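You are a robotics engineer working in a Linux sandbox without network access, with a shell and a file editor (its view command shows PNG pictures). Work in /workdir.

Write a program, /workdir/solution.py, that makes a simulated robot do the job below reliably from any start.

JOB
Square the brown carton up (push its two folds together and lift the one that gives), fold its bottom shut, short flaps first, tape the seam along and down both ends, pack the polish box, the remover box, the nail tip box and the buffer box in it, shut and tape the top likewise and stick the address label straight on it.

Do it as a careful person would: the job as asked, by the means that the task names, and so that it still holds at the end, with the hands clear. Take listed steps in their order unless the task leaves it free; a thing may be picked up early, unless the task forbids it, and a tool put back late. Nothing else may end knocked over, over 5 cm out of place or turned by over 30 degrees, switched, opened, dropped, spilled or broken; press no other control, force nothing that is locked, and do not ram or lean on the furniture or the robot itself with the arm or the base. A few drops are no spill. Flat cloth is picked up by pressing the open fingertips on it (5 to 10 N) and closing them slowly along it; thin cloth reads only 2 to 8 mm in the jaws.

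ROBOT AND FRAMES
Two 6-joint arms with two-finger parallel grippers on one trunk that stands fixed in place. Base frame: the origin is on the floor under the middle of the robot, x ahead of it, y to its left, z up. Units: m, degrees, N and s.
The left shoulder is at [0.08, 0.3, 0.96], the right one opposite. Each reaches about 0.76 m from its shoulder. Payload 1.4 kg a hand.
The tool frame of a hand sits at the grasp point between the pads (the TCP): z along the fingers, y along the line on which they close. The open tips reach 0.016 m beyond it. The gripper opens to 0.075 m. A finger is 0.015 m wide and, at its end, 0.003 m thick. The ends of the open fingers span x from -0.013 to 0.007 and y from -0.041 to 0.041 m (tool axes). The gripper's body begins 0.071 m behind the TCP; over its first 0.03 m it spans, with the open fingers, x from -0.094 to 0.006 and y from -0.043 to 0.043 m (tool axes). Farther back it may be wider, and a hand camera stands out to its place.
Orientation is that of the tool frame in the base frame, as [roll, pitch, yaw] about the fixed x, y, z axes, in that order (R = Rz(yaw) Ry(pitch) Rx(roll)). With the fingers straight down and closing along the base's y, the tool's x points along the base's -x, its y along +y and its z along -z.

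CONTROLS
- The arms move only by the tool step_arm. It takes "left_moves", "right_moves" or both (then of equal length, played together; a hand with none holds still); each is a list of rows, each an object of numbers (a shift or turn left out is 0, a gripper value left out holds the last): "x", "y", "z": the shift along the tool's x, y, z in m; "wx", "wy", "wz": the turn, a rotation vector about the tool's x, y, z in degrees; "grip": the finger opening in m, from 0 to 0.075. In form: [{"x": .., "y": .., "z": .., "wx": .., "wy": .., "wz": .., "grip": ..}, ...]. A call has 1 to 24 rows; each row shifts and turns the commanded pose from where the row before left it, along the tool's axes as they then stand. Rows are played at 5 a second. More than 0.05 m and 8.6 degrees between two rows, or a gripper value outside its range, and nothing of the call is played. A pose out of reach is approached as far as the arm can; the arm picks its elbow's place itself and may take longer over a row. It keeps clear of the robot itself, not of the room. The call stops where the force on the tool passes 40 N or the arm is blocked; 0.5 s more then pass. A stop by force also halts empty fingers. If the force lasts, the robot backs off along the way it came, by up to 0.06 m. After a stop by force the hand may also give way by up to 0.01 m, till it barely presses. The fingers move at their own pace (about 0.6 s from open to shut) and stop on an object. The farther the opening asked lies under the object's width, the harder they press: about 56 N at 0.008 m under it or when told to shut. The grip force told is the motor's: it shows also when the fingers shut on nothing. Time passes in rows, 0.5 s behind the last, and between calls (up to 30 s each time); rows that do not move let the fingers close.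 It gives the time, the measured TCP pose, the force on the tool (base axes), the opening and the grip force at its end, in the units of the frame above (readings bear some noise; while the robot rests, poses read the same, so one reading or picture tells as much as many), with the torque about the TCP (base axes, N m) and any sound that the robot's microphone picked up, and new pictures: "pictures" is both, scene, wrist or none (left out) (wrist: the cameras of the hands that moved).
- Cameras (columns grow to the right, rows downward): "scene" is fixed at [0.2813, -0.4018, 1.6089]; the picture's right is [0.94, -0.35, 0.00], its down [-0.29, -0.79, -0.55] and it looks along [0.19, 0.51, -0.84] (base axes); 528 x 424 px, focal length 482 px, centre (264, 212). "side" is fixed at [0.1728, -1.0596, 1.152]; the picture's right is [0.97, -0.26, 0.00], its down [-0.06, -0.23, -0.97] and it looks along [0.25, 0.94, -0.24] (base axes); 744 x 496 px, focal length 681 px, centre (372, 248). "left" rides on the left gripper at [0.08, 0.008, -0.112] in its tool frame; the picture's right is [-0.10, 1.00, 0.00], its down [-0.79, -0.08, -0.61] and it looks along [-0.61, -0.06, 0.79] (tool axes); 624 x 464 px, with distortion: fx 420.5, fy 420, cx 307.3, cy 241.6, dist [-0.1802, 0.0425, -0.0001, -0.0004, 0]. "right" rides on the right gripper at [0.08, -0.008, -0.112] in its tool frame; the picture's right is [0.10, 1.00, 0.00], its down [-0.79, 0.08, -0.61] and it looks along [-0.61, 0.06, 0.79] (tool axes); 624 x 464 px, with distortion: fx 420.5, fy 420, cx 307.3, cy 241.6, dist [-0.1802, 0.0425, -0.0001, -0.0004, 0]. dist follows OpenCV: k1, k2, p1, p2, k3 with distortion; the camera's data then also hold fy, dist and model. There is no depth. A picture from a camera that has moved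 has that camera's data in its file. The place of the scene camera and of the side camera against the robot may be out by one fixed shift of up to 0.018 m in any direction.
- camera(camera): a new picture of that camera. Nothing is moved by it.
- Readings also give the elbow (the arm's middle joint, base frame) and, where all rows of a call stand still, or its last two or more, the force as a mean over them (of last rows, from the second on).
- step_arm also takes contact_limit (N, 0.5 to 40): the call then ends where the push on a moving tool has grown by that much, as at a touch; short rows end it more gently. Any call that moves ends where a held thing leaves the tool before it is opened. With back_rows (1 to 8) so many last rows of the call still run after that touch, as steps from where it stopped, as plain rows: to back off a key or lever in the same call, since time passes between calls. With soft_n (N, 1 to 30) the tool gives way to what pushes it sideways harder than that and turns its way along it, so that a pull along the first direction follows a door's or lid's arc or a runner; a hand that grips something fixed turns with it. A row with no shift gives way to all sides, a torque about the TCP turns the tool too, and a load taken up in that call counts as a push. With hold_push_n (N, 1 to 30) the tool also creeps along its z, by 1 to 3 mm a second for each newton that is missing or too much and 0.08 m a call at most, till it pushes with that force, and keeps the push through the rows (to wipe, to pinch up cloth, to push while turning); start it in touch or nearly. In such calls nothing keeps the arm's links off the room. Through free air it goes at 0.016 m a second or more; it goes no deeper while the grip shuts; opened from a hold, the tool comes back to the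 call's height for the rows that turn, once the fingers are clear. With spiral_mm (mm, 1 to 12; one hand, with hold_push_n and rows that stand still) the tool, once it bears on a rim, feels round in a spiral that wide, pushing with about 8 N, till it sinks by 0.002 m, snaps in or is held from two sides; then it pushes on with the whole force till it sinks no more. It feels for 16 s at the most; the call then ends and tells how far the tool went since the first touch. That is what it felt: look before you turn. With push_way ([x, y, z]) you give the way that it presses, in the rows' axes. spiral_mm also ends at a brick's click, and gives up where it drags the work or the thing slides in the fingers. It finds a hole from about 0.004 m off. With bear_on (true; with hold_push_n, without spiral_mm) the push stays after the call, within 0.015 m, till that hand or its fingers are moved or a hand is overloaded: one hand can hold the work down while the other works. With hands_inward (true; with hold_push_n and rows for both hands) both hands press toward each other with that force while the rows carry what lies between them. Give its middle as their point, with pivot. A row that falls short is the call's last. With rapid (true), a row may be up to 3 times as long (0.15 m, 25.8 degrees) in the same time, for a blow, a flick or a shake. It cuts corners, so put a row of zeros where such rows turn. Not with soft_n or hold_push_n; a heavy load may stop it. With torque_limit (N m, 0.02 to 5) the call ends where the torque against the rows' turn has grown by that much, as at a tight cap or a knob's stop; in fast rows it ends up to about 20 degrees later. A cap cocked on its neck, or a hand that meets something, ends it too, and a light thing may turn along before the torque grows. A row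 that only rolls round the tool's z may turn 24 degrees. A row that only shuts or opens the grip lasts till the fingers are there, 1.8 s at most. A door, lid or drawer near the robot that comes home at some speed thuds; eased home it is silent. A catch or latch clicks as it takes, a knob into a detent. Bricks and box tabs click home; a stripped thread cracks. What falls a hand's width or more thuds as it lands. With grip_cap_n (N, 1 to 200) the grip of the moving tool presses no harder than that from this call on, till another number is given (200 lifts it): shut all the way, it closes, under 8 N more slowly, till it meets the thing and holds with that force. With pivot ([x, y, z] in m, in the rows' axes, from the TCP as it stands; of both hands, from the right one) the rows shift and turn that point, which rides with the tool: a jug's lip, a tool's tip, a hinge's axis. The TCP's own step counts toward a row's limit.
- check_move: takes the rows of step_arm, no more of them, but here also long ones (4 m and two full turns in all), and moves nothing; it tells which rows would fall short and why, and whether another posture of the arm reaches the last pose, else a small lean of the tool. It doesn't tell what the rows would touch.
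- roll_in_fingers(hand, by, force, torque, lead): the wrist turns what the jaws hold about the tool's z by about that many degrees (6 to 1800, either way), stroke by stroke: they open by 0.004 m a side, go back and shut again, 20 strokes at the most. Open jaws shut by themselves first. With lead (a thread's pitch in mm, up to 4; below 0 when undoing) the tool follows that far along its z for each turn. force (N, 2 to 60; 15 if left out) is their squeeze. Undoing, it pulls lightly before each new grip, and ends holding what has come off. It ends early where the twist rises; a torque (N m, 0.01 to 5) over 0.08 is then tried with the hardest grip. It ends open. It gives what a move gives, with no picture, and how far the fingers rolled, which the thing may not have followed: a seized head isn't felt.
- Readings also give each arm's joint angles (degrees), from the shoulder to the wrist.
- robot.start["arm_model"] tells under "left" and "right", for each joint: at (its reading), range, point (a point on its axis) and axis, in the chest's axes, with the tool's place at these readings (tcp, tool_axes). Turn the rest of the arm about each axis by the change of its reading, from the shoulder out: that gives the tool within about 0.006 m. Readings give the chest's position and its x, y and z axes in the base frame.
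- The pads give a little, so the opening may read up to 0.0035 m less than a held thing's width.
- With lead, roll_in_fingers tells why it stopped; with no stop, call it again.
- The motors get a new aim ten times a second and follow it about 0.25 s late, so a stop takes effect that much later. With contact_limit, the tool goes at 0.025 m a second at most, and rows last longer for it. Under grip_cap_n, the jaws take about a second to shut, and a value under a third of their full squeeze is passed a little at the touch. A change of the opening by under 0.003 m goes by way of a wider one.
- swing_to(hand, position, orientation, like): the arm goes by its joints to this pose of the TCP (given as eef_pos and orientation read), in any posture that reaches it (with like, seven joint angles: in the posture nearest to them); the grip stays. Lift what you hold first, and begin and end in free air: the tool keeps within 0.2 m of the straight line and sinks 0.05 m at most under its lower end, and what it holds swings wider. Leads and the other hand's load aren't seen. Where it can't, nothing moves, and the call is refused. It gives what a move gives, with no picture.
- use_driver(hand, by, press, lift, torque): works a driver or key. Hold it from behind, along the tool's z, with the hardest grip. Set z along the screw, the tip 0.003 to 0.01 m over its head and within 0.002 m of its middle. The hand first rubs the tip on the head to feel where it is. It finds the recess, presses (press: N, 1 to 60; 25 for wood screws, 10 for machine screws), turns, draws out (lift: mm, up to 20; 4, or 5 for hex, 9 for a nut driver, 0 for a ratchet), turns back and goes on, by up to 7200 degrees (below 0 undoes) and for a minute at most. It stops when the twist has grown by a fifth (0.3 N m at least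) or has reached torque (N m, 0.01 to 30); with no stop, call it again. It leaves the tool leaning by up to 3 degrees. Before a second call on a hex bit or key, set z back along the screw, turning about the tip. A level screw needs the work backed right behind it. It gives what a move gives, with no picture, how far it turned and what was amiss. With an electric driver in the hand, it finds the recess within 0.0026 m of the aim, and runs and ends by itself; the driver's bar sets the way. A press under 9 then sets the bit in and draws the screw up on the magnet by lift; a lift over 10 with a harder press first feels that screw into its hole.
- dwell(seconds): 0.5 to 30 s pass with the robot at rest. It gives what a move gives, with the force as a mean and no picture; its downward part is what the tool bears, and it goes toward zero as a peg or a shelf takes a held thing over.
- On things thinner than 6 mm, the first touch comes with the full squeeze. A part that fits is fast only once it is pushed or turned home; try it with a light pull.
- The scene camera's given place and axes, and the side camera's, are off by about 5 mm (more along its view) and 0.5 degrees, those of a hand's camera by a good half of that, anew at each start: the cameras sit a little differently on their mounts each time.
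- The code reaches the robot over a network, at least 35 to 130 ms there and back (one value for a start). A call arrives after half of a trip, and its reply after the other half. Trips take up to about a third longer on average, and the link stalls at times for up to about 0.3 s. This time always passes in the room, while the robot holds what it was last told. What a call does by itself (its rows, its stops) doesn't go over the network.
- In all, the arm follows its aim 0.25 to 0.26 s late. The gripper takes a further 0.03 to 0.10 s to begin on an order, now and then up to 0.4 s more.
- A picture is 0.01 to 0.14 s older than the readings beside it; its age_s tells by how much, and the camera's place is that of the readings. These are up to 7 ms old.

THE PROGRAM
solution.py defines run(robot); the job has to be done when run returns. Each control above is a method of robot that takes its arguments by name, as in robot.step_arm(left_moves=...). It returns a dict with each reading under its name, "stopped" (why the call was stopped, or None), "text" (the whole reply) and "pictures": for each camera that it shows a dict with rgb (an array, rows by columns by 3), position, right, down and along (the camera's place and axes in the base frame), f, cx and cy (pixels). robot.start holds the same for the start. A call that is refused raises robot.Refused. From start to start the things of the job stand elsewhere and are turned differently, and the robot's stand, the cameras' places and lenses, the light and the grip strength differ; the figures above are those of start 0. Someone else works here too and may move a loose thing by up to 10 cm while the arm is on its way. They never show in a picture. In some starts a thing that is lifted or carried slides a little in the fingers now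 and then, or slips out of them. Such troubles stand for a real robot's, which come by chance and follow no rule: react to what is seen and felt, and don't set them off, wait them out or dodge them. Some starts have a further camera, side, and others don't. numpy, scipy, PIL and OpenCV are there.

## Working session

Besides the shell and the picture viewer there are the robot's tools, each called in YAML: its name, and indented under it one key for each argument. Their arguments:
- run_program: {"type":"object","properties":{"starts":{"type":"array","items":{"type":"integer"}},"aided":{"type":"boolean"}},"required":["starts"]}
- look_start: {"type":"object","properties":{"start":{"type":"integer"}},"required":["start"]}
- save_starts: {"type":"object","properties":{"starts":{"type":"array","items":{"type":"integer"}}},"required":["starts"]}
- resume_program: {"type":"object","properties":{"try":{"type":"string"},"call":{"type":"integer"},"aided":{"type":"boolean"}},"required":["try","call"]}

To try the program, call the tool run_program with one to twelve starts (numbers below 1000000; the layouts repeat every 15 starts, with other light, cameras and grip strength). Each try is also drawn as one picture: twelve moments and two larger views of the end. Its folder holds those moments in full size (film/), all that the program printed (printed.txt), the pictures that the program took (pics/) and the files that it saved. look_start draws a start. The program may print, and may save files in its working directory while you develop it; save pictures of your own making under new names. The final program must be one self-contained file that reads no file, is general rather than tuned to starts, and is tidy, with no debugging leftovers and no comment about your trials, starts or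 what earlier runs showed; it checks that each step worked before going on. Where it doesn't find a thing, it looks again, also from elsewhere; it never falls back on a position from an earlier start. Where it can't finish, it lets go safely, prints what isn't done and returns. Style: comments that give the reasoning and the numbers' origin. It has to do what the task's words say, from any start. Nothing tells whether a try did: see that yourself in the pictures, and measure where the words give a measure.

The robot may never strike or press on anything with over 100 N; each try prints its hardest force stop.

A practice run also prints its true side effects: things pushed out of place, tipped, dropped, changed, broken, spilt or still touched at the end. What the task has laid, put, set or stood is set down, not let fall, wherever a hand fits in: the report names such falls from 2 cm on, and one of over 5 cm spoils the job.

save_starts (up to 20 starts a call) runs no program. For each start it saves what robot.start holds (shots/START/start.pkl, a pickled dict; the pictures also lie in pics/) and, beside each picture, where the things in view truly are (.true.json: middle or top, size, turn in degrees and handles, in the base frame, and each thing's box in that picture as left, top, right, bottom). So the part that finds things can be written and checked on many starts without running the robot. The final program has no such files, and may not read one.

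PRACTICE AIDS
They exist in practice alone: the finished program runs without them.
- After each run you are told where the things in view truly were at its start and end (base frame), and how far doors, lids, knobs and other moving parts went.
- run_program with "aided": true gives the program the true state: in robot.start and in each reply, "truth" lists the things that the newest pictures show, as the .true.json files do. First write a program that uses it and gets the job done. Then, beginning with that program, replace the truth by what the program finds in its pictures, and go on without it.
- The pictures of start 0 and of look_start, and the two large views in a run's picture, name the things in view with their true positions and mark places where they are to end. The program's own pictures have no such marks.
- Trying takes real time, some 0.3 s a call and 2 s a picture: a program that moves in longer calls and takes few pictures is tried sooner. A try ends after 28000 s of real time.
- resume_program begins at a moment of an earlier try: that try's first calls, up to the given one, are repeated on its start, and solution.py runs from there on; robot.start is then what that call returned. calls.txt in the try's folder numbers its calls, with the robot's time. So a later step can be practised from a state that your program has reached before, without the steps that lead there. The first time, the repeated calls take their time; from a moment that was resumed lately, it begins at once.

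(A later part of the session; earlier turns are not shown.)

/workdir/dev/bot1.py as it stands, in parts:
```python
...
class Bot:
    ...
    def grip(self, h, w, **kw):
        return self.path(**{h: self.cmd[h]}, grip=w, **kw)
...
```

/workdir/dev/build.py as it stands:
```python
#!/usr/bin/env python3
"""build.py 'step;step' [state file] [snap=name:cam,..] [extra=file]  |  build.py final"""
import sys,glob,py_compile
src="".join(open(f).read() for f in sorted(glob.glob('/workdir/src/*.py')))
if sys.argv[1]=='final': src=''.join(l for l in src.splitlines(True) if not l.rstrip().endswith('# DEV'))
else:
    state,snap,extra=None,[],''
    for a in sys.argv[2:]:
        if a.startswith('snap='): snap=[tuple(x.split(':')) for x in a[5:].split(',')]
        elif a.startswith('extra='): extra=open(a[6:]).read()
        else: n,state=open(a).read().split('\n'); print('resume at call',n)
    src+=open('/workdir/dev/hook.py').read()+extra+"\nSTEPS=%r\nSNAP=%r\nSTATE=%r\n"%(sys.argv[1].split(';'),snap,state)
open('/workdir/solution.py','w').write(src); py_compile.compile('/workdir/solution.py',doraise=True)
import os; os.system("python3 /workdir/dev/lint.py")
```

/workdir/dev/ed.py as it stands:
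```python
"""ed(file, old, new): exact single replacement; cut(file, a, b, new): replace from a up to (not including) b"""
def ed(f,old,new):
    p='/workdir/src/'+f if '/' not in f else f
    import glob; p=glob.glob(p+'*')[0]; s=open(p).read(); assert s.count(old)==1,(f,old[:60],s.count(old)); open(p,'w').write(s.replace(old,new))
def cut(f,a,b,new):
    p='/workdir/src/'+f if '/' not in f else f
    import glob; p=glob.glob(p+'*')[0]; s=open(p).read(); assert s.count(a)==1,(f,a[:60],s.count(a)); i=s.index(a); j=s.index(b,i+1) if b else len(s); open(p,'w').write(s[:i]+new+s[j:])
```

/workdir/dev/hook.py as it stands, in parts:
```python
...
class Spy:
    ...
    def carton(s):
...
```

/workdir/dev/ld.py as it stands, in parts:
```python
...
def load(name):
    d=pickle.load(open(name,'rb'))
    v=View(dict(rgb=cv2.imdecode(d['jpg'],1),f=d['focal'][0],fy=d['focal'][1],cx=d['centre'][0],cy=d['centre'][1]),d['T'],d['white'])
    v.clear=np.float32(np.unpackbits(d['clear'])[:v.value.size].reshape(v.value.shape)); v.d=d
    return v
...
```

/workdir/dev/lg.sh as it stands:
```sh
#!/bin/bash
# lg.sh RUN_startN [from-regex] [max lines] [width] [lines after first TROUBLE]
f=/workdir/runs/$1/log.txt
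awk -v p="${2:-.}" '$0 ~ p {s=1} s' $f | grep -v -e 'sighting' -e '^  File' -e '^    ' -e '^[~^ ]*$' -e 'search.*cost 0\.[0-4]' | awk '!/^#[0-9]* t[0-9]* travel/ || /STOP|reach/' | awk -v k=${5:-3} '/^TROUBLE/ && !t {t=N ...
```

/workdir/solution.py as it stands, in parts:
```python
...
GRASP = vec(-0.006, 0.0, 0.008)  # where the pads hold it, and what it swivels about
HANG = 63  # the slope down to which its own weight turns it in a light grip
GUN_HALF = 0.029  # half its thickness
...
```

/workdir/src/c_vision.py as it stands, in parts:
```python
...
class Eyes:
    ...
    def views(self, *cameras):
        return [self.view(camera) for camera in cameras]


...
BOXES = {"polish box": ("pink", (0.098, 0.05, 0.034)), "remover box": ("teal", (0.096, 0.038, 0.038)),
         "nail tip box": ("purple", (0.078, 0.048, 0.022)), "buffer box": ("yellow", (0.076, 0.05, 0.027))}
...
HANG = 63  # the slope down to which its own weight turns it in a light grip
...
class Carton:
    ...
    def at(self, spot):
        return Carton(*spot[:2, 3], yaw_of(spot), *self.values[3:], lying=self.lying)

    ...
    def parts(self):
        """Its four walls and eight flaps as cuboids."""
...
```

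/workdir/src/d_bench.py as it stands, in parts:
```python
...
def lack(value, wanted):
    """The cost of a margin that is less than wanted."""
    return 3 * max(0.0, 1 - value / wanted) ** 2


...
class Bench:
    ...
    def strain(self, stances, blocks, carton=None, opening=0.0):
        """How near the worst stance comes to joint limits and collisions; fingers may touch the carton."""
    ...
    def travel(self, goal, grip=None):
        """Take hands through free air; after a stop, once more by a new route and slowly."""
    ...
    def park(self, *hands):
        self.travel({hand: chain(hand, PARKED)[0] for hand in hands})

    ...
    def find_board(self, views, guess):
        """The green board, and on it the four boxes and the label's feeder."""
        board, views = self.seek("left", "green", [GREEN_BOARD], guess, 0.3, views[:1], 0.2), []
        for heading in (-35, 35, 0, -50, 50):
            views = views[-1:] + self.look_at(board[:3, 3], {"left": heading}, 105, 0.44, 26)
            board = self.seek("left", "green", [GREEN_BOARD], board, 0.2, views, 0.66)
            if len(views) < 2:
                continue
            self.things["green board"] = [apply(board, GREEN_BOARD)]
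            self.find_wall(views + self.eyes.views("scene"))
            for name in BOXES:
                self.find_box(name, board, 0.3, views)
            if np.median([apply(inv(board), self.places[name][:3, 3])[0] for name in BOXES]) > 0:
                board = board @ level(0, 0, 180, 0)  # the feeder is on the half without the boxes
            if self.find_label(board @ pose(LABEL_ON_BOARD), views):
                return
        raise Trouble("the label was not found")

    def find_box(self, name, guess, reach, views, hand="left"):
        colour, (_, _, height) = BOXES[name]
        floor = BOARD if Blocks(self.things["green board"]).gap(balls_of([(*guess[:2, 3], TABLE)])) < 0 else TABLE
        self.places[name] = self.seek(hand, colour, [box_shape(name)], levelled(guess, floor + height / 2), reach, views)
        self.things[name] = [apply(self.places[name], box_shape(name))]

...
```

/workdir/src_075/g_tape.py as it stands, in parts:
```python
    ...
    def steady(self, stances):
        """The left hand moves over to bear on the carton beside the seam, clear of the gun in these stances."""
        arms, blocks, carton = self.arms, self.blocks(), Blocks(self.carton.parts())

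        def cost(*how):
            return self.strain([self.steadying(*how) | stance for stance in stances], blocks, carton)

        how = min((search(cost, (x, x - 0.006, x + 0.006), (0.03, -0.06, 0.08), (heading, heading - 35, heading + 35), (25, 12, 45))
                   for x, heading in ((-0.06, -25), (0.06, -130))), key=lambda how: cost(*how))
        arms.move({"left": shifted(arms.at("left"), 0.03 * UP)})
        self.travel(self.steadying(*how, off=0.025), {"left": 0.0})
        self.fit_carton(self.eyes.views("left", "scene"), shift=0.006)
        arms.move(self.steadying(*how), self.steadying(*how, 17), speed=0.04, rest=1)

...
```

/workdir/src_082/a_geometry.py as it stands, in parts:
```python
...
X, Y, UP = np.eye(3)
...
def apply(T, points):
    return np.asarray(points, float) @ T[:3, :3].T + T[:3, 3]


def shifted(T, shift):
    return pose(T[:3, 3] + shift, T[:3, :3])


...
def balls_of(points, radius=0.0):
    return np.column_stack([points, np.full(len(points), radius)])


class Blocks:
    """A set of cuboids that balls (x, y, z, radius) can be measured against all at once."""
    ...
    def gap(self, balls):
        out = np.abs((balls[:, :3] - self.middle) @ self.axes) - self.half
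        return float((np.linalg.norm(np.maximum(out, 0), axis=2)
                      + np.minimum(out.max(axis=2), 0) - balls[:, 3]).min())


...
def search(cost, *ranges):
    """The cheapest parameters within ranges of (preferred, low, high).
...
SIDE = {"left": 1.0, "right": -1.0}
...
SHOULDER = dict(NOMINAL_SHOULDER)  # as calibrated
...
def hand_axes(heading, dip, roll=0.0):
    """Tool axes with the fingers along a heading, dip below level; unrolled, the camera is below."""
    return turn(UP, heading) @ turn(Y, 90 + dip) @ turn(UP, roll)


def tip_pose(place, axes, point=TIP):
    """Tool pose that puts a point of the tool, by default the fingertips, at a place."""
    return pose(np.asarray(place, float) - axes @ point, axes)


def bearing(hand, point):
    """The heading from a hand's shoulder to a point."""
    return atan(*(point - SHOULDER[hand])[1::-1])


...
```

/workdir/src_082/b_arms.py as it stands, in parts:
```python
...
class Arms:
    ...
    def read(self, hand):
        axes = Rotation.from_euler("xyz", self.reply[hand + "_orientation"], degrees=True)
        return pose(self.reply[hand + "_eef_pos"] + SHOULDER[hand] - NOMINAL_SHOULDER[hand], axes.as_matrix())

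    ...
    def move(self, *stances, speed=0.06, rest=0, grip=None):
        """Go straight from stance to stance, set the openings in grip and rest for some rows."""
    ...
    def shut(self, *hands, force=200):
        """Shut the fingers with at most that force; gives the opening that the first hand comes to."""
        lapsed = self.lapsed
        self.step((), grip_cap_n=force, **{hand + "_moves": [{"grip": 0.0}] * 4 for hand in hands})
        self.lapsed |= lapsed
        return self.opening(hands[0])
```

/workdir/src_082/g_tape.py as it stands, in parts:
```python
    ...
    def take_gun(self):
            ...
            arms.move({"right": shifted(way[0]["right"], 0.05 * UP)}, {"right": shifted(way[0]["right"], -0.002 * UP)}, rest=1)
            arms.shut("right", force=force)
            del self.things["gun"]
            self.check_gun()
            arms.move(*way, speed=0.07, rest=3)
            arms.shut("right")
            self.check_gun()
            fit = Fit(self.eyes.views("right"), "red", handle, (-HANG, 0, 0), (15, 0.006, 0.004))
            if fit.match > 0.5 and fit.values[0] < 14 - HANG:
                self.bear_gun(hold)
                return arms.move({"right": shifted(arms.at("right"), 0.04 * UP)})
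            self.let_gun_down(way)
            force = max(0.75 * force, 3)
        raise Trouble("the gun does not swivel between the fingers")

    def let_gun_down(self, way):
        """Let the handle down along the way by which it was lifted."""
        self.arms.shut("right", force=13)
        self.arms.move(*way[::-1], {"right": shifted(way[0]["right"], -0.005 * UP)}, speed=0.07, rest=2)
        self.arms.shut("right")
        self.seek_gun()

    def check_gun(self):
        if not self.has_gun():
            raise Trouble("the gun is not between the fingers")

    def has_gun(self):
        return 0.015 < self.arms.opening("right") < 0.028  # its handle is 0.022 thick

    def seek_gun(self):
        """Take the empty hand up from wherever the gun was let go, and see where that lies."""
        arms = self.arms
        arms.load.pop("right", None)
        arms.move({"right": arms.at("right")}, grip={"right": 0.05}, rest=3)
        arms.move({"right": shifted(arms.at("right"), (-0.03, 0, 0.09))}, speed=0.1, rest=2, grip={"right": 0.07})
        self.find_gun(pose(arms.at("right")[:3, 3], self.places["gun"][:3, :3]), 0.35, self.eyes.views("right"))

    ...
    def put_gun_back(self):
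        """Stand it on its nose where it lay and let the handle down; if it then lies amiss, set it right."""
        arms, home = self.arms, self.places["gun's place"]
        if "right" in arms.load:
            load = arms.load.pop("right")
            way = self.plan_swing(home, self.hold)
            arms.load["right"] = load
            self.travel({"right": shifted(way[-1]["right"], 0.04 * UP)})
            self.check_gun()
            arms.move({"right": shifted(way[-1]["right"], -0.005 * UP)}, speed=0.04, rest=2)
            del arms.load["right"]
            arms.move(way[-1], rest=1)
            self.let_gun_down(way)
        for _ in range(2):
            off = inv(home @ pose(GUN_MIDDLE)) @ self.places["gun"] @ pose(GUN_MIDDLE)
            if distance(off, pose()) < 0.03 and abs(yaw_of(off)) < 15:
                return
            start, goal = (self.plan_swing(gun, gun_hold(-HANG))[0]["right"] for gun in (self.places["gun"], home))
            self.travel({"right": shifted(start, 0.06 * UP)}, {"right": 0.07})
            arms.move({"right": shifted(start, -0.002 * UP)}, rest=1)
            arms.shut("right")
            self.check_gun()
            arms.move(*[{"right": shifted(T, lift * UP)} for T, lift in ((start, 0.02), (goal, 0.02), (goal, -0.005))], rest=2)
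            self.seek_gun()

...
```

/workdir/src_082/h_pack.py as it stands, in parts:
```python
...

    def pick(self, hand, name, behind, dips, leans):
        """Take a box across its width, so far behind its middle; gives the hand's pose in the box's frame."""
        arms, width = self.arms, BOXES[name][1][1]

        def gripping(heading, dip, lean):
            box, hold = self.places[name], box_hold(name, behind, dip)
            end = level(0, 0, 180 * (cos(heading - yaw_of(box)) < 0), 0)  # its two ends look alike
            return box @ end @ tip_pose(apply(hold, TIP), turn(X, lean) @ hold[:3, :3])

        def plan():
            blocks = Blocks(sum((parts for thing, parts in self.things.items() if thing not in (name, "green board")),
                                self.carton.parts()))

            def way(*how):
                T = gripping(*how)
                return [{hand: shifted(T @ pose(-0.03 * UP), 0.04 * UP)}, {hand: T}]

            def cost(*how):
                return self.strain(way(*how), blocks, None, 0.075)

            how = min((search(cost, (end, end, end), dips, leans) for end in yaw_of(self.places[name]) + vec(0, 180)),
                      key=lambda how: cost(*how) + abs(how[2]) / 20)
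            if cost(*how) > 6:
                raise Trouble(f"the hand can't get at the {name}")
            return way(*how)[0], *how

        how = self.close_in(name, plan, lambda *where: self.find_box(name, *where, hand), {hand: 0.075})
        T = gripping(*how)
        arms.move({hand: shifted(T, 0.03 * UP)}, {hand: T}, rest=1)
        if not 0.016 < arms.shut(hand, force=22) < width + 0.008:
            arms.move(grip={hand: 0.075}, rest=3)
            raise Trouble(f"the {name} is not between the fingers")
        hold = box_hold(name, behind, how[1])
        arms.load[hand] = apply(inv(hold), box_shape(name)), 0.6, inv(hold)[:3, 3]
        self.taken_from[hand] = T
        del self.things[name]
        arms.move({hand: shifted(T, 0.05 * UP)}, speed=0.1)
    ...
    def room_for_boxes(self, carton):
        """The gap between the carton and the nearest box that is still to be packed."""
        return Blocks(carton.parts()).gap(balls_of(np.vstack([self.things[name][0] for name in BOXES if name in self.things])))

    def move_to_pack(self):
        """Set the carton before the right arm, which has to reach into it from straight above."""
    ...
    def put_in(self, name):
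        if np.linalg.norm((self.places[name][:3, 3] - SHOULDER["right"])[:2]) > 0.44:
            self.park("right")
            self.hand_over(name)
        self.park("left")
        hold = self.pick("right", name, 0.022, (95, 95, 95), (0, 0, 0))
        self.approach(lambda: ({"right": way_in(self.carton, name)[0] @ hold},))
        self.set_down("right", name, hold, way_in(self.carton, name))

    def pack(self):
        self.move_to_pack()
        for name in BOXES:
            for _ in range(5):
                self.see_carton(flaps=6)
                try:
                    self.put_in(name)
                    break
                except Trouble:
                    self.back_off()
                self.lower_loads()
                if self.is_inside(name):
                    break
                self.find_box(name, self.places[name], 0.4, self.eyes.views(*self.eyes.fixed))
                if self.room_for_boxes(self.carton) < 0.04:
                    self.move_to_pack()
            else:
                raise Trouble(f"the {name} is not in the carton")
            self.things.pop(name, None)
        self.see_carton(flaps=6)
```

```bash
cd /workdir; cat > /tmp/e.py <<'E'
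exec(open('/workdir/dev/ed.py').read())
ed('g_','fit.values[0] < 14 - HANG:','fit.values[0] < 26 - HANG:  # half hidden, the handle seems some 13 degrees flatter')
cut('g_','    def let_gun_down(self, way):','    def check_gun','''    def let_gun_down(self, way):
        """Let the handle down along the way by which it was lifted, but lower, so that the nose bears on the board.

        If the nose slides back, the gun stands too steep to give way: then the hand starts over in a lighter grip.
        """
        arms = self.arms
        down = [{"right": shifted(stance["right"], -lower * UP)} for stance, lower in zip(way[::-1], np.linspace(0.018, 0.005, len(way)))]
        for force in (13, 8, 5):
            arms.shut("right", force=force)
            arms.move(*down[:6], speed=0.07, rest=1)
            if arms.at("right")[2, 3] < down[5]["right"][2, 3] + 0.03:
                break
            arms.move(*way[-5:], rest=2)
        arms.move(*down[6:], speed=0.07, rest=2)
        arms.shut("right")
        self.seek_gun()

''')
ed('g_','''            del arms.load["right"]
            arms.move(way[-1], rest=1)
''','''            del arms.load["right"]
''')
cut('h_','    def pick(self','        def gripping(','''    def around(self, name):
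        """All that a box may lie against."""
        return Blocks(sum((parts for thing, parts in self.things.items() if thing not in (name, "green board")), self.carton.parts()))

    def room_beside(self, name, along=0.0):
        """The room for a finger beside a box, were that shifted along itself."""
        half = BOXES[name][1][1] / 2
        sides = [(along + x, y, 0) for x in (-0.02, 0.02) for y in (-half, half)]
        return self.around(name).gap(balls_of(apply(self.places[name], sides)))

    def nearer_hand(self, name):
        return "left" if np.linalg.norm((self.places[name][:3, 3] - SHOULDER["right"])[:2]) > 0.44 else "right"

    def push_free(self, name):
        """Push a box by its end, out from beside whatever leaves no room for a finger."""
        hand, box, blocks, half = self.nearer_hand(name), self.places[name], self.around(name), BOXES[name][1][0] / 2

        def way(shift, heading, dip):
            start, end = -math.copysign(half + 0.02, shift), shift - math.copysign(half + 0.007, shift)
            return [{hand: tip_pose(apply(box, (x, 0, z)), hand_axes(heading, dip))}
                    for x, z in ((start, 0.06), (start, 0), (end, 0), ((start + 4 * end) / 5, 0.06))]

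        def cost(shift, *how):
            front = apply(box, [(math.copysign(half, shift) + share * shift, 0, 0) for share in (0.5, 1)])
            return (self.strain(way(shift, *how), blocks) + 2 * lack(self.room_beside(name, shift), 0.025)
                    + 0.2 * lack(blocks.gap(balls_of(front)), 0.02) + lack(front[1, 0] - self.edge, 0.02))

        heading = bearing(hand, box[:3, 3])
        stances = way(*search(cost, (0, -0.11, 0.11), (heading, heading - 90, heading + 90), (85, 55, 110)))
        self.park(*SIDE)
        self.travel(stances[0], {hand: 0.0})
        self.arms.move(*stances[1:], speed=0.05)
        self.find_box(name, box, 0.2, (), hand)

    def pick(self, hand, name, behind, dips, leans):
        """Take a box across its width, so far behind its middle; gives the hand's pose in the box's frame."""
        arms, width = self.arms, BOXES[name][1][1]

        def opening():
            """So wide that a finger, some 0.005 thick, goes down the middle of the narrower gap."""
            return min(width + self.room_beside(name) - 0.005, 0.075)

''')
ed('h_','''            blocks = Blocks(sum((parts for thing, parts in self.things.items() if thing not in (name, "green board")),
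                                self.carton.parts()))
''','''            blocks, wide = self.around(name), opening()
''')
ed('h_','return self.strain(way(*how), blocks, None, 0.075)\n','return self.strain(way(*how), blocks, None, wide) + abs(how[2]) / 20\n')
ed('h_','key=lambda how: cost(*how) + abs(how[2]) / 20)','key=lambda how: cost(*how))')
ed('h_','if cost(*how) > 6:','if cost(*how) > 7 or wide < width + 0.007:')
ed('h_','''arms.move({hand: shifted(T, 0.03 * UP)}, {hand: T}, rest=1)''','''arms.move({hand: shifted(T, 0.03 * UP)}, {hand: T}, rest=1, grip={hand: opening()})''')
ed('h_','''        if np.linalg.norm((self.places[name][:3, 3] - SHOULDER["right"])[:2]) > 0.44:
            self.park''','''        if self.nearer_hand(name) == "left":
            self.park''')
ed('h_','''        for name in BOXES:
            for _ in range(5):''','''        for index, name in enumerate(BOXES):
            for _ in range(7):''')
ed('h_','''                self.find_box(name, self.places[name], 0.4, self.eyes.views(*self.eyes.fixed))
                if self.room_for_boxes(self.carton) < 0.04:
                    self.move_to_pack()
''','''                for box in list(BOXES)[index:]:
                    self.find_box(box, self.places[box], 0.4, self.eyes.views(*self.eyes.fixed))
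                if self.room_for_boxes(self.carton) < 0.04:
                    self.move_to_pack()
                if self.room_beside(name) < 0.014:
                    self.push_free(name)
''')
E
python3 /tmp/e.py; dev/all.sh; sed -n 146,170p src/a_geometry.py; cat dev/dry.sh; cat dev/d1.py dev/d2.py | head -40; time LIM=3 dev/dry.sh "$(cat dev/d2.py dev/d1.py)" 2>&1 | cut -c1-200 | tail -70
```

```text
        return wish

    def price(x):
        return cost(*np.clip(wish + x * span, low, high)) + 0.5 * x @ x

    samples = (np.random.default_rng(0).uniform(low, high, (25 * len(wish), len(wish))) - wish) / span
    simplex = 0.2 * np.eye(len(wish) + 1, len(wish), -1)
    best = None
    for x in (0 * wish, *sorted(samples, key=price)[:3], None, None, None):
        x = best.x if x is None else x
        found = minimize(price, x, method="Nelder-Mead", options={
            "initial_simplex": x - np.copysign(simplex, x), "maxfev": 45 * len(wish), "xatol": 0.02, "fatol": 0.01})
        best = found if best is None or found.fun < best.fun else best
        if best.fun < 0.6:
            break
    return np.clip(wish + best.x * span, low, high)


# ---------------------------------------------------------------------------------------------
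# The arms. Link lengths and joint ranges are those of robot.start["arm_model"].
# ---------------------------------------------------------------------------------------------

SIDE = {"left": 1.0, "right": -1.0}
OTHER = {"left": "right", "right": "left"}
NOMINAL_SHOULDER = {hand: vec(0.06, 0.3 * s, 0.96) for hand, s in SIDE.items()}  # on the first joint's axis
#!/bin/bash
cd /workdir; c="$1"; shift; a=(); b=(); i=0; for n in ${@:-$(seq 0 14)}; do if ((i++%2)); then b+=($n); else a+=($n); fi; done
python3 dev/dry.py "$c" ${a[@]} > /tmp/a0 & python3 dev/dry.py "$c" ${b[@]} > /tmp/a1; wait; cat /tmp/a0 /tmp/a1
job.arms.at0=job.arms.at
def tape(job):
    job.bear_gun(gun_hold(-60)); del job.things['gun']; self=job; tilts=job.plan_tilts(); blocks,carton=job.blocks(),Blocks(job.carton.parts())
    for s in range(4):
        for e in range(2):
            st=[job.rolling(STRETCHES[s][e],tilts[s,e],off=o) for o in (0,.02)]; c=job.strain(st,blocks,carton)
            if c>LIM: OUT.append(('',c,'  roll %d%d %.1f %s'%(s,e,c,explain(job,st[1],0,job.carton))))
    R=lambda *a:[self.rolling(STRETCHES[s][e], tilts[s, e]) for s,e in a]; job.plan_steadying(R((1,0),(1,1)),R((0,0),(0,1))); del job.arms.load['right']; job.things['gun']=G; job.park(*SIDE)
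G=job.things['gun']
job.shut_flaps(); tape(job); OUT.append(("",0,"B")); job.carry(job.plan_tipping,90,9); OUT.append(("",0,"C")); job.carry(job.plan_tipping,90,9); OUT.append(('',0,'  -- top')); job.pack()

job.shut_flaps(); tape(job)
job.make_room(); wall,later,how,_=job.plan_opening(0.);  job.carton=lying(later,80); OUT.append(('',0,'  at %s'%np.round(job.carton.values[:3],2))); job.carry(job.plan_tipping,90,9)
  -- top
layout 4 edge 0.30
  at [ 0.46 -0.06  0.  ]
B
C
  -- top
layout 6 edge 0.25
  at [ 0.4  -0.17 -9.97]
  plan_tipping [0.368 -0.082 -6.5 -48.4 28.2 38 0.242] 3.5 l q3=81; r q2=162; r q3=88; r q3=91; r q5=-108; r q5=-121
B
C
  -- top
layout 8 edge 0.18
  at [ 0.38 -0.06  1.25]
B
C
  -- top
layout 10 edge 0.29
  at [ 0.45 -0.06  0.  ]
B
C
  -- top
layout 12 edge 0.23
  at [ 0.39 -0.16 -6.95]
  plan_tipping [0.348 -0.051 -4.22 -44.4 27.7 38 0.344] 3.7 l q3=77; l q3=83; r q3=87; r q3=91; r q5=-109; r q5=-121
B
C
  -- top
layout 14 edge 0.30
  at [ 0.46 -0.06  0.  ]
B
C
  -- top
layout 1 edge 0.35
  plan_opening [0 0 0 -0.03 11 14 58 74.1] 13.4 l arm7-feeder -0; l fing-feeder -9
  at [ 0.49 -0.19 -9.38]
  plan_tipping [0.452 -0.092 -1.7 -66.5 38 37.8 1] 10.4 l arm14-feeder 3; l arm4-feeder 3; l fing-feeder -6; l q2=42; l q2=44; l q3=79; r q2=48; r q2=51; r q3=100; r q3=96; r q5=-107
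B
C
  -- top
layout 3 edge 0.13
  at [ 0.37 -0.12  0.17]
B
C
  -- top
layout 5 edge 0.28
  at [ 0.44 -0.15 -8.64]
B
C
  -- top
layout 7 edge 0.33
  at [  0.48  -0.17 -10.12]
B
C
  -- top
layout 9 edge 0.30
  at [  0.47  -0.18 -10.89]
B
C
  -- top
layout 11 edge 0.24
  at [ 0.39 -0.13 -3.57]
B
C
  -- top
layout 13 edge 0.25
  at [  0.4   -0.18 -11.28]
B
C
  -- top
real	4m42.194s
user	8m26.856s
sys	0m0.226s
```

```bash
cd /workdir; head -12 /tmp/a0 | cut -c1-200; python3 dev/build.py 'pack' runs/082_start58/state_stand_upright.txt
```

```text
layout 0 edge 0.29
  at [ 0.45 -0.06  0.  ]
B
C
  -- top
layout 2 edge 0.35
  at [ 0.48 -0.13 -1.3 ]
B
C
  -- top
layout 4 edge 0.30
  at [ 0.46 -0.06  0.  ]
resume at call 240
```

```bash
cd /workdir; python3 dev/build.py 'job.arms.aim.update({h: job.arms.resting_aim(h) for h in SIDE});setattr(job,"carton",job.carton.at(level(.364,-.25,-2)));pack' runs/082_start58/state_stand_upright.txt; grep -n "exec" dev/hook.py
```

```text
resume at call 240
99:            log("== %s (call %d)" % (step, SPY.n)); exec(step if "(" in step else "job.%s()" % step, globals(), dict(job=job))
```

```bash
cd /workdir; sed -i 's/% step, globals(), dict(job=job))/% step, globals() | dict(job=job))/' dev/hook.py; python3 dev/build.py 'job.arms.aim.update({h: job.arms.resting_aim(h) for h in SIDE});setattr(job,"carton",job.carton.at(level(.364,-.25,-2)));pack' runs/082_start58/state_stand_upright.txt
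```

```text
resume at call 240
```

resume_program:
  try: "082_start58"
  call: 269
  aided: true

```text
start 58: the program ran to its end; ended at 934 s after 173 calls; force stops 0; side effects: none; picture: runs/083_start58/film.png
truly, at the start (base frame, m): brown carton middle [0.424, -0.13, 0.742], turned -104.0 degrees; polish box middle [0.322, 0.22, 0.763], turned -88.0 degrees; brown carton inside top [0.383, -0.12, 0.819], turned -104.0 degrees; remover box middle [0.405, 0.223, 0.765], turned -88.0 degrees; nail tip box middle [0.326, 0.097, 0.757], turned -88.0 degrees; buffer box middle [0.409, 0.1, 0.759], turned -88.0 degrees; address label middle [0.518, 0.152, 0.821], turned -88.0 degrees; brown carton back bottom flap middle [0.304, -0.254, 0.751], turned to 0.0 degrees (shut 90.0, open 0.0); brown carton front bottom flap middle [0.341, -0.109, 0.742], turned to 0.1 degrees (shut 90.0, open 0.0); brown carton back wall middle [0.388, -0.275, 0.751], turned to 178.0 degrees (shut 90.0, open 0.0); brown carton left bottom flap middle [0.352, -0.081, 0.748], turned to 0.0 degrees (shut 90.0, open 0.0); brown carton left wall middle [0.432, -0.101, 0.748], turned to 2.0 degrees (shut 90.0, open 0.0); brown carton right bottom flap middle [0.3, -0.284, 0.744], turned to -0.0 degrees (shut 90.0, open 0.0); brown carton right wall middle [0.38, -0.305, 0.745], turned to 2.0 degrees (shut 90.0, open 0.0); green work board middle [0.449, 0.169, 0.743], turned -88.0 degrees; brown carton back top flap middle [0.471, -0.296, 0.751], turned to -0.0 degrees (shut 90.0, open 0.0)
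truly, at the end (base frame, m): brown carton middle [0.427, -0.251, 0.79], turned -92.0 degrees; polish box middle [0.335, -0.211, 0.764], turned 178.0 degrees; remover box middle [0.323, -0.273, 0.765], turned -2.0 degrees; nail tip box middle [0.315, -0.281, 0.796], turned 1.0 degrees; buffer box middle [0.34, -0.209, 0.795], turned -2.0 degrees; address label middle [0.518, 0.152, 0.821], turned -88.0 degrees; brown carton right top flap middle [0.347, -0.359, 0.872], turned to 0.4 degrees (shut 90.0, open 0.0); brown carton left top flap middle [0.353, -0.145, 0.872], turned to -0.5 degrees (shut 90.0, open 0.0); brown carton back top flap middle [0.272, -0.253, 0.876], turned to -1.4 degrees (shut 90.0, open 0.0); brown carton right wall middle [0.347, -0.359, 0.79], turned to 87.5 degrees (shut 90.0, open 0.0); brown carton left wall middle [0.353, -0.145, 0.79], turned to 87.5 degrees (shut 90.0, open 0.0); brown carton back wall middle [0.274, -0.253, 0.79], turned to 92.5 degrees (shut 90.0, open 0.0); brown carton front top flap middle [0.426, -0.251, 0.877], turned to 1.0 degrees (shut 90.0, open 0.0); brown carton right bottom flap middle [0.347, -0.321, 0.746], turned to 89.7 degrees (shut 90.0, open 0.0); brown carton left bottom flap middle [0.354, -0.183, 0.746], turned to 89.7 degrees (shut 90.0, open 0.0); brown carton back bottom flap middle [0.312, -0.254, 0.742], turned to 89.9 degrees (shut 90.0, open 0.0)
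truly, parts that move: brown carton back bottom flap turns from 90 (shut) to 0 (open) degrees: 0 at the start, -1.1 to 90.3 on the way, 89.9 at the end; brown carton front bottom flap turns from 90 (shut) to 0 (open) degrees: 0.1 at the start, -2.4 to 90.3 on the way, 90 at the end; brown carton back wall turns from 90 (shut) to 0 (open) degrees: 178 at the start, 45 to 178 on the way, 92.5 at the end; brown carton left bottom flap turns from 90 (shut) to 0 (open) degrees: 0 at the start, -1.7 to 96.5 on the way, 89.7 at the end; brown carton left wall turns from 90 (shut) to 0 (open) degrees: 2 at the start, 2 to 135 on the way, 87.5 at the end; brown carton right bottom flap turns from 90 (shut) to 0 (open) degrees: -0 at the start, -4.5 to 95.2 on the way, 89.7 at the end; brown carton right wall turns from 90 (shut) to 0 (open) degrees: 2 at the start, 2 to 135 on the way, 87.5 at the end; brown carton back top flap turns from 90 (shut) to 0 (open) degrees: -0 at the start, -1.7 to 1.8 on the way, -1.4 at the end
C[ 0.35  -0.252  0.79 ] y-2 p-90 r0 w88 bB90 lB90 rB90 bT-1 fT1 lT-0 rT0
```

```bash
cd /workdir; dev/lg.sh 083_start58 . 200 200 300 | grep -v -e fit_carton -e back_off | head -50; python3 dev/build.py 'job.arms.aim.update({h: job.arms.resting_aim(h) for h in SIDE});job.bear_gun(gun_hold(-62));job.things.pop("gun");job.arms.aim.update({h: job.arms.resting_aim(h) for h in SIDE});put_gun_back;take_gun;job.put_gun_back( );job.take_gun( );job.put_gun_back(  )' runs/082_start49/state_jobshut_flaps.txt
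```

```text
== job.arms.aim.update({h: job.arms.resting_aim(h) for h in SIDE}) (call 240)
== setattr(job,"carton",job.carton.at(level(.364,-.25,-2))) (call 240)
== pack (call 240)
#241 follow:867 L[.405 -.064 .884] e[72 9 -152] R[.338 -.387 1.196] e[26 -91 206] w75 | C[.364 -.251 .79 ] y-3 p-90 w88 bB90 fB90 lB90 left hand out of reach, approached as far as the arm can: row 2 (
#242 follow:868 L[.369 -.143 .94 ] w50 R[.352 -.471 1.152] e[-12 -108 208] w50 | C[.364 -.251 .79 ] y-2 p-90 w88 bB90 fB90 lB90 
#247 carry_by_short_flaps:1583 L[.369 -.143 .881] w50 R[.363 -.356 .883] w50 | C[.364 -.251 .79 ] y-2 p-90 w88 lB90 rB90 
#248 pinch:1569 L[.369 -.143 .881] w2 R[.363 -.356 .883] w3 | C[.362 -.248 .79 ] y-4 p-90 w88 lB90 rB90 
#249 carry_by_short_flaps:1585 L[.365 -.147 .887] e[6 0 5] F[-1 0 8] w2 R[.367 -.36 .888] e[8 -1 6] F[-4 0 11] w3 | C[.354 -.252 .797] y-2 p-84 w88 lB90 rB90 
#250 move_to_pack:2128 L[.362 -.147 .883] e[4 -1 1] w30 R[.364 -.359 .885] e[5 0 4] w29 | C[.351 -.252 .79 ] y-2 p-90 w88 lB90 rB90 
#251 move_to_pack:2129 L[.36 -.14 .926] w30 R[.367 -.358 .935] w29 
#252 follow:867 L[.301 -.104 .986] w30 R[.312 -.399 .988] w29 
#253 follow:868 L[.263 -.082 .982] w75 R[.264 -.405 .974] w75 | C[.351 -.252 .79 ] y-2 p-90 w88 rB90 
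#257 follow:868 R[.36 -.36 1.108] w75 | C[.351 -.252 .79 ] y-2 p-90 w88 bB90 lB90 
#258 follow:868 L[.321 .232 .832] w75 | C[.351 -.252 .79 ] y-2 p-90 w88 rB90 
 fit3 seek:1099 pink m1.00 .366 .210 -86.4 true ([.367, .21, .763], -87.0)
 fit4 seek:1099 pink m1.00 .366 .210 -86.4 true ([.367, .21, .763], -87.0)
 search plan:2062 -86.4 56.5 2.79 cost 5.33 !!
 search plan:2062 93.6 84.6 20 cost 5.21 !!
TROUBLE plan:2065 the hand can't get at the polish box
#262 follow:868 R[.274 -.212 .956] e[4 1 4] w75 | C[.351 -.252 .79 ] y-2 p-90 w88 bB90 lB90 
 fit6 seek:1099 pink m0.63 .358 .217 -101.6 true ([.367, .21, .763], -87.0)
 fit7 seek:1099 pink m0.63 .358 .216 78.5 true ([.367, .21, .763], -87.0)
#267 follow:868 L[.277 .236 .986] e[0 -1 -4] w75 
 fit8 seek:1099 pink m1.00 .364 .210 -86.8 true ([.367, .21, .763], -87.0)
 fit9 seek:1099 pink m1.00 .364 .210 -86.6 true ([.367, .21, .763], -87.0)
 fit10 seek:1099 teal m0.48 .410 .226 -104.5 true ([.411, .222, .765], -87.0)
#271 follow:868 L[.326 .243 .988] w75 
 fit11 seek:1099 teal m0.71 .414 .222 -83.1 true ([.411, .222, .765], -87.0)
 fit12 seek:1099 teal m0.70 .414 .222 -82.8 true ([.411, .222, .765], -87.0)
#273 follow:868 L[.36 .295 .982] w75 
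 fit13 seek:1099 teal m1.00 .411 .222 -85.1 true ([.411, .222, .765], -87.0)
 fit14 seek:1099 teal m1.00 .411 .222 -85.0 true ([.411, .222, .765], -87.0)
 fit15 seek:1099 purple m0.83 .323 .102 -102.5 true ([.326, .097, .757], -88.0)
 fit16 seek:1099 purple m0.83 .323 .102 77.5 true ([.326, .097, .757], -88.0)
#277 follow:868 L[.259 .145 .982] w75 
 fit17 seek:1099 purple m0.98 .326 .098 -87.0 true ([.326, .097, .757], -88.0)
 fit18 seek:1099 purple m0.97 .326 .098 -86.9 true ([.326, .097, .757], -88.0)
 fit19 seek:1099 yellow m0.52 .405 .104 -106.3 true ([.409, .1, .759], -88.0)
#281 follow:868 L[.321 .142 .986] w75 
 fit20 seek:1099 yellow m0.99 .407 .101 -87.1 true ([.409, .1, .759], -88.0)
 fit21 seek:1099 yellow m1.00 .408 .101 -87.5 true ([.409, .1, .759], -88.0)
#283 follow:868 L[.349 .348 1.106] w75 R[.363 -.36 1.107] w75 | C[.351 -.252 .79 ] y-2 p-90 w88 rB90 
#284 follow:867 L[.4 .241 .968] w75 | C[.351 -.252 .79 ] y-2 p-90 w88 
#285 follow:868 L[.368 .14 .822] | C[.351 -.252 .79 ] y-2 p-90 w88 lB90 
#286 push_free:2036 L[.364 .239 .803] | C[.351 -.252 .79 ] y-2 p-90 w88 
#287 push_free:2036 L[.364 .232 .82 ] 
#288 follow:867 L[.331 .224 .904] 
#289 follow:868 L[.283 .23 .986] e[1 0 -4] w75 
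 fit22 seek:1099 pink m1.00 .356 .308 -81.1 true ([.361, .307, .761], -84.0)
 fit23 seek:1099 pink m1.00 .356 .307 -81.6 true ([.361, .307, .761], -84.0)
resume at call 438
```

resume_program:
  try: "082_start49"
  call: 508
  aided: true

```text
start 49: the program ran to its end; ended at 1167 s after 64 calls; force stops 0; side effects: none; picture: runs/084_start49/film.png
truly, at the start (base frame, m): brown carton middle [0.455, -0.071, 0.742], turned -72.0 degrees; polish box middle [0.424, 0.329, 0.763], turned -77.0 degrees; brown carton inside top [0.415, -0.084, 0.818], turned -72.0 degrees; remover box middle [0.505, 0.347, 0.765], turned -77.0 degrees; nail tip box middle [0.451, 0.209, 0.757], turned -77.0 degrees; buffer box middle [0.532, 0.227, 0.759], turned -77.0 degrees; address label middle [0.629, 0.297, 0.821], turned -77.0 degrees; brown carton left bottom flap middle [0.367, -0.068, 0.748], turned to 0.0 degrees (shut 90.0, open 0.0); brown carton front bottom flap middle [0.372, -0.098, 0.742], turned to 0.0 degrees (shut 90.0, open 0.0); brown carton left wall middle [0.445, -0.043, 0.748], turned to 2.0 degrees (shut 90.0, open 0.0); brown carton back bottom flap middle [0.418, -0.241, 0.751], turned to 0.0 degrees (shut 90.0, open 0.0); brown carton right bottom flap middle [0.431, -0.268, 0.744], turned to -0.0 degrees (shut 90.0, open 0.0); brown carton back wall middle [0.501, -0.214, 0.751], turned to 178.0 degrees (shut 90.0, open 0.0); brown carton left top flap middle [0.524, -0.018, 0.748], turned to 0.0 degrees (shut 90.0, open 0.0); brown carton front top flap middle [0.537, -0.045, 0.742], turned to 0.0 degrees (shut 90.0, open 0.0); brown carton right wall middle [0.51, -0.243, 0.744], turned to 2.0 degrees (shut 90.0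, open 0.0)
truly, at the end (base frame, m): brown carton middle [0.503, -0.017, 0.79], turned -101.0 degrees; polish box middle [0.411, 0.038, 0.764], turned 169.0 degrees; brown carton inside top [0.427, -0.003, 0.748], turned -101.0 degrees; remover box middle [0.403, -0.036, 0.766], turned 170.0 degrees; nail tip box middle [0.406, -0.037, 0.796], turned -10.0 degrees; buffer box middle [0.422, 0.034, 0.794], turned -11.0 degrees; address label middle [0.629, 0.297, 0.821], turned -77.0 degrees; brown carton back top flap middle [0.389, 0.002, 0.838], turned to 90.3 degrees (shut 90.0, open 0.0); brown carton left top flap middle [0.441, 0.063, 0.834], turned to 90.0 degrees (shut 90.0, open 0.0); brown carton back wall middle [0.351, 0.009, 0.79], turned to 91.1 degrees (shut 90.0, open 0.0); brown carton front top flap middle [0.465, -0.01, 0.838], turned to 90.1 degrees (shut 90.0, open 0.0); brown carton right top flap middle [0.414, -0.072, 0.834], turned to 90.0 degrees (shut 90.0, open 0.0); brown carton left wall middle [0.447, 0.101, 0.79], turned to 88.9 degrees (shut 90.0, open 0.0); brown carton back bottom flap middle [0.389, 0.002, 0.742], turned to 90.0 degrees (shut 90.0, open 0.0); brown carton left bottom flap middle [0.441, 0.063, 0.745], turned to 89.7 degrees (shut 90.0, open 0.0); brown carton right wall middle [0.407, -0.109, 0.79], turned to 88.9 degrees (shut 90.0, open 0.0)
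truly, parts that move: brown carton left bottom flap turns from 90 (shut) to 0 (open) degrees: 0 at the start, -6.1 to 98.2 on the way, 89.7 at the end; brown carton front bottom flap turns from 90 (shut) to 0 (open) degrees: 0 at the start, -1.5 to 90.3 on the way, 90 at the end; brown carton left wall turns from 90 (shut) to 0 (open) degrees: 2 at the start, 2 to 135 on the way, 88.9 at the end; brown carton back bottom flap turns from 90 (shut) to 0 (open) degrees: 0 at the start, -1.5 to 90.3 on the way, 90 at the end; brown carton right bottom flap turns from 90 (shut) to 0 (open) degrees: -0 at the start, -6.9 to 97.9 on the way, 89.7 at the end; brown carton back wall turns from 90 (shut) to 0 (open) degrees: 178 at the start, 45 to 178 on the way, 91.1 at the end; brown carton left top flap turns from 90 (shut) to 0 (open) degrees: 0 at the start, -3.1 to 94.5 on the way, 90 at the end; brown carton front top flap turns from 90 (shut) to 0 (open) degrees: 0 at the start, -0.3 to 90.3 on the way, 90.1 at the end
C[ 0.427 -0.004  0.79 ] y-11 p-90 r-0 w89 bB90 fB90 lB90 bT90 fT90 lT90
```

```bash
cd /workdir; dev/lg.sh 084_start49 . 200 200 300 | grep -e let_gun -e put_gun -e take_gun -e TROUB | sed -E 's/\| C.*//' | head -40; python3 dev/build.py final; cp -r src src_085; python3 -c "import ast;ast.parse(open('solution.py').read())"; grep -c "" solution.py; grep -n "DEV\|SPY\|log(" solution.py
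```

```text
== put_gun_back (call 438)
#440 put_gun_back:1824 R[.557 -.482 .997] e[-4 2 -25] F[-1 -1 -4] w22 G(-3 -1 17 a-61) 
#441 put_gun_back:1824 R[.57 -.461 .995] e[-4 3 -24] F[0 0 -5] w22 G(-3 -1 17 a-62) 
#442 let_gun_down:1787 R[.57 -.461 .996] e[-5 3 -24] F[0 0 -6] w22 G(-6 -2 19 a-73) 
#443 let_gun_down:1788 R[.503 -.463 .958] e[12 -2 24] F[-3 2 6] w22 G(1 -4 10 a-39) 
#444 let_gun_down:1792 R[.395 -.466 .769] e[2 -6 3] F[-4 -2 7] w22 G(-7 -0 -0 a68) 
#445 let_gun_down:1793 R[.396 -.466 .769] e[2 -6 3] F[-3 -2 7] w22 G(-7 -0 -0 a68) 
== take_gun (call 451)
#460 take_gun:1764 R[.398 -.466 .768] e[-2 4 0] w70 
#461 take_gun:1765 R[.399 -.466 .768] e[-1 4 0] w22 G(-5 -1 -7 a64) 
#462 take_gun:1768 R[.515 -.471 .953] e[-5 1 -11] w22 G(2 -1 10 a-34) 
#463 take_gun:1768 R[.573 -.471 .982] e[-4 2 -16] w22 G(-2 -2 14 a-61) 
#464 take_gun:1769 R[.574 -.471 .981] e[-4 3 -16] w22 G(-3 -2 15 a-61) 
 fit13 take_gun:1771 red m0.91 -49.1 .000 -.005 true ([.562, -.469, .972], 1.0)
#466 take_gun:1774 R[.573 -.47 1.023] e[-4 2 -24] F[1 0 -5] w22 G(-4 -2 15 a-61) 
== job.put_gun_back( ) (call 466)
#468 put_gun_back:1824 R[.569 -.461 .996] e[-5 3 -24] F[1 -1 -4] w22 G(-2 -2 15 a-61) 
#469 let_gun_down:1787 R[.57 -.461 .996] e[-4 3 -24] F[0 0 -4] w22 G(-6 -3 16 a-74) 
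#470 let_gun_down:1788 R[.503 -.462 .96 ] e[11 -1 26] F[-3 1 6] w22 G(0 -4 8 a-41) 
#471 let_gun_down:1792 R[.396 -.466 .771] e[3 -6 5] F[-4 -2 7] w22 G(-6 -1 -2 a65) 
#472 let_gun_down:1793 R[.396 -.465 .771] e[3 -5 5] F[-4 -3 9] w22 G(-6 -0 -2 a65) 
== job.take_gun( ) (call 478)
#487 take_gun:1764 R[.399 -.464 .769] e[0 4 1] w70 
#488 take_gun:1765 R[.4 -.465 .769] w23 G(-3 -1 -6 a64) 
#489 take_gun:1768 R[.516 -.469 .957] e[-4 1 -8] w23 G(0 -1 13 a-35) 
#490 take_gun:1768 R[.574 -.467 .985] e[-3 3 -13] w23 G(-6 -1 18 a-62) 
#491 take_gun:1769 R[.575 -.467 .985] e[-3 3 -13] w22 G(-7 -1 18 a-62) 
 fit26 take_gun:1771 red m0.92 -48.5 .000 -.005 true ([.562, -.466, .971], .0)
#493 take_gun:1774 R[.575 -.466 1.027] e[-3 2 -24] F[0 0 -5] w22 G(-7 -1 18 a-62) 
== job.put_gun_back( ) (call 493)
#495 put_gun_back:1824 R[.57 -.46 .997] e[-4 4 -23] F[0 0 -4] w22 G(-6 -2 19 a-62) 
#496 let_gun_down:1787 R[.57 -.46 .998] e[-4 4 -22] w22 G(-9 -2 20 a-72) 
#497 let_gun_down:1788 R[.501 -.462 .958] e[10 -1 24] F[-4 1 6] w22 G(-3 -4 10 a-38) 
#498 let_gun_down:1792 R[.395 -.464 .77 ] e[2 -5 4] F[-3 -2 6] w22 G(-10 -1 1 a68) 
#499 let_gun_down:1793 R[.395 -.464 .77 ] e[2 -5 4] F[-4 -1 8] w22 G(-10 -1 1 a68) 
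2392
```

```bash
cd /workdir; cat > /tmp/e.py <<'E'
exec(open('/workdir/dev/ed.py').read())
ed('g_','''            arms.shut("right", force=force)
            arms.move(*down[:6], speed=0.07, rest=1)''','''            arms.move(down[0], rest=2)
            arms.shut("right", force=force)
            arms.move(*down[1:6], speed=0.07, rest=1)''')
ed('c_','HANG = 63  # the slope down to which its own weight turns it in a light grip','HANG = 63  # the slope at which it is taken up; in a light grip its own weight turns it that far and more')
E
python3 /tmp/e.py; python3 dev/build.py final; rm -r src_085; cp -r src src_085; cp solution.py final_085.py; sed -n 1,36p dev/hook.py | cut -c1-260; sed -n 55,120p dev/hook.py | cut -c1-260
```

```text
# ======================= development harness =======================
import pickle, base64, sys, time, traceback, zlib
np.set_printoptions(precision=3, suppress=True, linewidth=200)
LOG = open("log.txt", "w")
def log(*a): print(*a, file=LOG); LOG.flush()
def where():
    f = sys._getframe(1); out = []
    while f:
        if isinstance(f.f_locals.get("self"), Bench) and f.f_code.co_name[0] != "<" and not f.f_code.co_name.startswith("_"): out.append("%s:%d" % (f.f_code.co_name, f.f_lineno))
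        f = f.f_back
    return "<".join(out[:2])
class Spy:
    def __init__(s, robot):
        s.robot, s.start, s.Refused, s.n, s.truth, s.t = robot, robot.start, robot.Refused, 0, {}, 0
        s.note(robot.start)
    def note(s, r):
        s.t = r.get("time", s.t)
        for t in r.get("truth") or []: s.truth[t["name"]] = dict(t, n=s.n)
    def carton(s):
        model = {"left wall": (0, .107, 0), "right wall": (0, -.107, 0), "back wall": (0, 0, .077), "": (0, 0, -.077)}
        piv = {"%s %s flap" % (a, e): (k * x, y, z) for e, k in (("top", 1), ("bottom", -1)) for a, x, y, z in (("left", .0445, .107, 0), ("right", .0445, -.107, 0), ("front", .048, 0, -.077), ("back", .048, 0, .077))}
        A, B, txt = [], [], []
        fresh = {n[13:]: t for n, t in s.truth.items() if n.startswith("brown carton") and t["n"] >= s.moved}
        w = [t["now"] if "back" not in n else 180 - t["now"] for n, t in fresh.items() if n.endswith("wall")]
        if w: s.w = w[0]
        for n, t in sorted(fresh.items(), key=lambda kv: kv[0].split()[::-1]):
            if n in model: A.append(model[n]); B.append(t["centre"])
            if n in piv: A.append(piv[n]); B.append(t["pivot"]); txt.append("%s%s%.0f" % (n[0], n.split()[1][0].upper(), t["now"]))
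        if len(A) < 3: return None, " ".join(txt)
        A, B = np.array(A), np.array(B); A = np.column_stack([A[:, 0], A[:, 1] - A[:, 2] * cos(s.w) * .974, A[:, 2] * sin(s.w)])
        import warnings; warnings.simplefilter("ignore")
        R = Rotation.align_vectors(B - B.mean(0), A - A.mean(0))[0].as_matrix(); K = pose(B.mean(0) - R @ A.mean(0), R)
        return K, "C%s y%.0f p%.0f r%.0f w%.0f %s" % (K[:3, 3], atan(-K[0, 1], K[1, 1]), atan(-K[2, 0], K[2, 2]), math.degrees(math.asin(K[2, 1])), s.w, " ".join(txt))
    moved, w = 0, 2
    def gun(s, job, stance):
    def camera(s, **k):
        r = s.robot.camera(**k); s.n += 1; s.note(r); return r
    def __getattr__(s, name):
        def call(**k):
            r = getattr(s.robot, name)(**k); s.n += 1; s.note(r); return r
        return call
_fit, _search, _view = Fit.__init__, search, Eyes.view
def _fit2(self, views, colour, model, guess, spread):
    t0 = time.process_time(); _fit(self, views, colour, model, guess, spread); SPY.fits = SPY.__dict__.get("fits", 0) + 1
    name = {"red": "red tape gun", "white": "address label", **{c: n for n, (c, _) in BOXES.items()}}.get(colour); t = SPY.truth.get(name, {})
    log("   fit%d %s %s m%.2f %s %.1fs true %s" % (SPY.fits, where(), colour, self.match, " ".join(("%.3f" if abs(sp) < .2 else "%.1f") % v for v, sp in zip(self.values, spread) if sp), time.process_time() - t0,
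        SPY.carton()[1] if colour == "card" else (t.get("handles", [t.get("centre")])[0], t.get("yaw"))))
    ims = []
    for v in views:
        im = v.rgb[..., ::-1].copy(); im[v.clear < .5, 0] = 120
        cv2.drawContours(im, cv2.findContours(np.uint8(v.colour(colour)[0] > .5), 1, 1)[0], -1, (0, 255, 0), 1)
        for part in model(self.values): cv2.polylines(im, [cv2.convexHull(np.int32(v.pixels(part) * 16))], True, (0, 0, 255), 1, cv2.LINE_AA, 4)
        ims.append(cv2.resize(im, (im.shape[1] * 424 // im.shape[0], 424), interpolation=cv2.INTER_AREA))
    cv2.imwrite("fit%03d.jpg" % SPY.fits, np.hstack(ims))
    pickle.dump(dict(views=[v.name for v in views], colour=colour, guess=guess, spread=spread, values=self.values), open("fit%03d.pkl" % SPY.fits, "wb"))
def _view2(self, camera):
    v = _view(self, camera); v.name = "view%03d_%s.pkl" % (SPY.n, camera)
    pickle.dump(dict(jpg=cv2.imencode(".png", v.rgb)[1], T=v.T, focal=v.focal, centre=v.centre, clear=np.packbits(v.clear > .5), white=self.white[camera], truth=SPY.truth, K=SPY.carton()[0], at={h: self.arms.at(h) for h in SIDE}), open(v.name, "wb"))
    return v
def search(cost, *ranges):
    t0 = time.process_time(); p = _search(cost, *ranges); c = cost(*p)
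    if c > .3 or "look_at" not in where(): log("   search %s %s cost %.2f%s %.1fs" % (where(), " ".join("%.3g" % v for v in p), c, " !!" * int(c > 1.5), time.process_time() - t0))
    return p
Fit.__init__, Eyes.view = _fit2, _view2
Trouble.__init__ = lambda s, why: log("TROUBLE", where(), why[:100])
def run(robot):
    global SPY
    SPY = Spy(robot)
    if STATE:
        job, SPY.n, SPY.truth, SPY.w = pickle.loads(zlib.decompress(base64.b64decode(STATE))); d = job; job = Job.__new__(Job); job.__dict__.update(d)
        for k, cls in (("arms", Arms), ("eyes", Eyes)): o = cls.__new__(cls); o.__dict__.update(d[k]); o.robot = SPY; setattr(job, k, o)
        fresh = Job(SPY if "pictures" in robot.start and robot.start["pictures"] else SPY)
        for a, b in ((job, fresh), (job.arms, fresh.arms)): a.__dict__ = {**b.__dict__, **a.__dict__}
        SHOULDER.update(d.get('shoulder', {}))
        job.eyes.arms = job.arms; job.carton = Carton(*d["carton"][0], lying=d["carton"][1])
    else: job = Job(SPY)
    SPY.job = job
    try:
        for step in STEPS:
            log("== %s (call %d)" % (step, SPY.n)); exec(step if "(" in step else "job.%s()" % step, globals() | dict(job=job))
            d = dict(job.__dict__, shoulder=dict(SHOULDER), carton=(job.carton.values, job.carton.lying))
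            for k in ("arms", "eyes"): d[k] = {a: b for a, b in d[k].__dict__.items() if a not in ("robot", "arms")}
            d["arms"]["reply"] = {k: v for k, v in job.arms.reply.items() if k not in ("pictures", "truth", "text")}
            open("state_%s.txt" % re.sub(r"\W", "", step), "w").write("%d\n%s" % (SPY.n, base64.b64encode(zlib.compress(pickle.dumps((d, SPY.n, SPY.truth, SPY.w)))).decode()))
    except Exception as e:
        log(traceback.format_exc()[-700:]); print("FAILED", step, repr(e)[:100])
    print(SPY.carton()[1])
```

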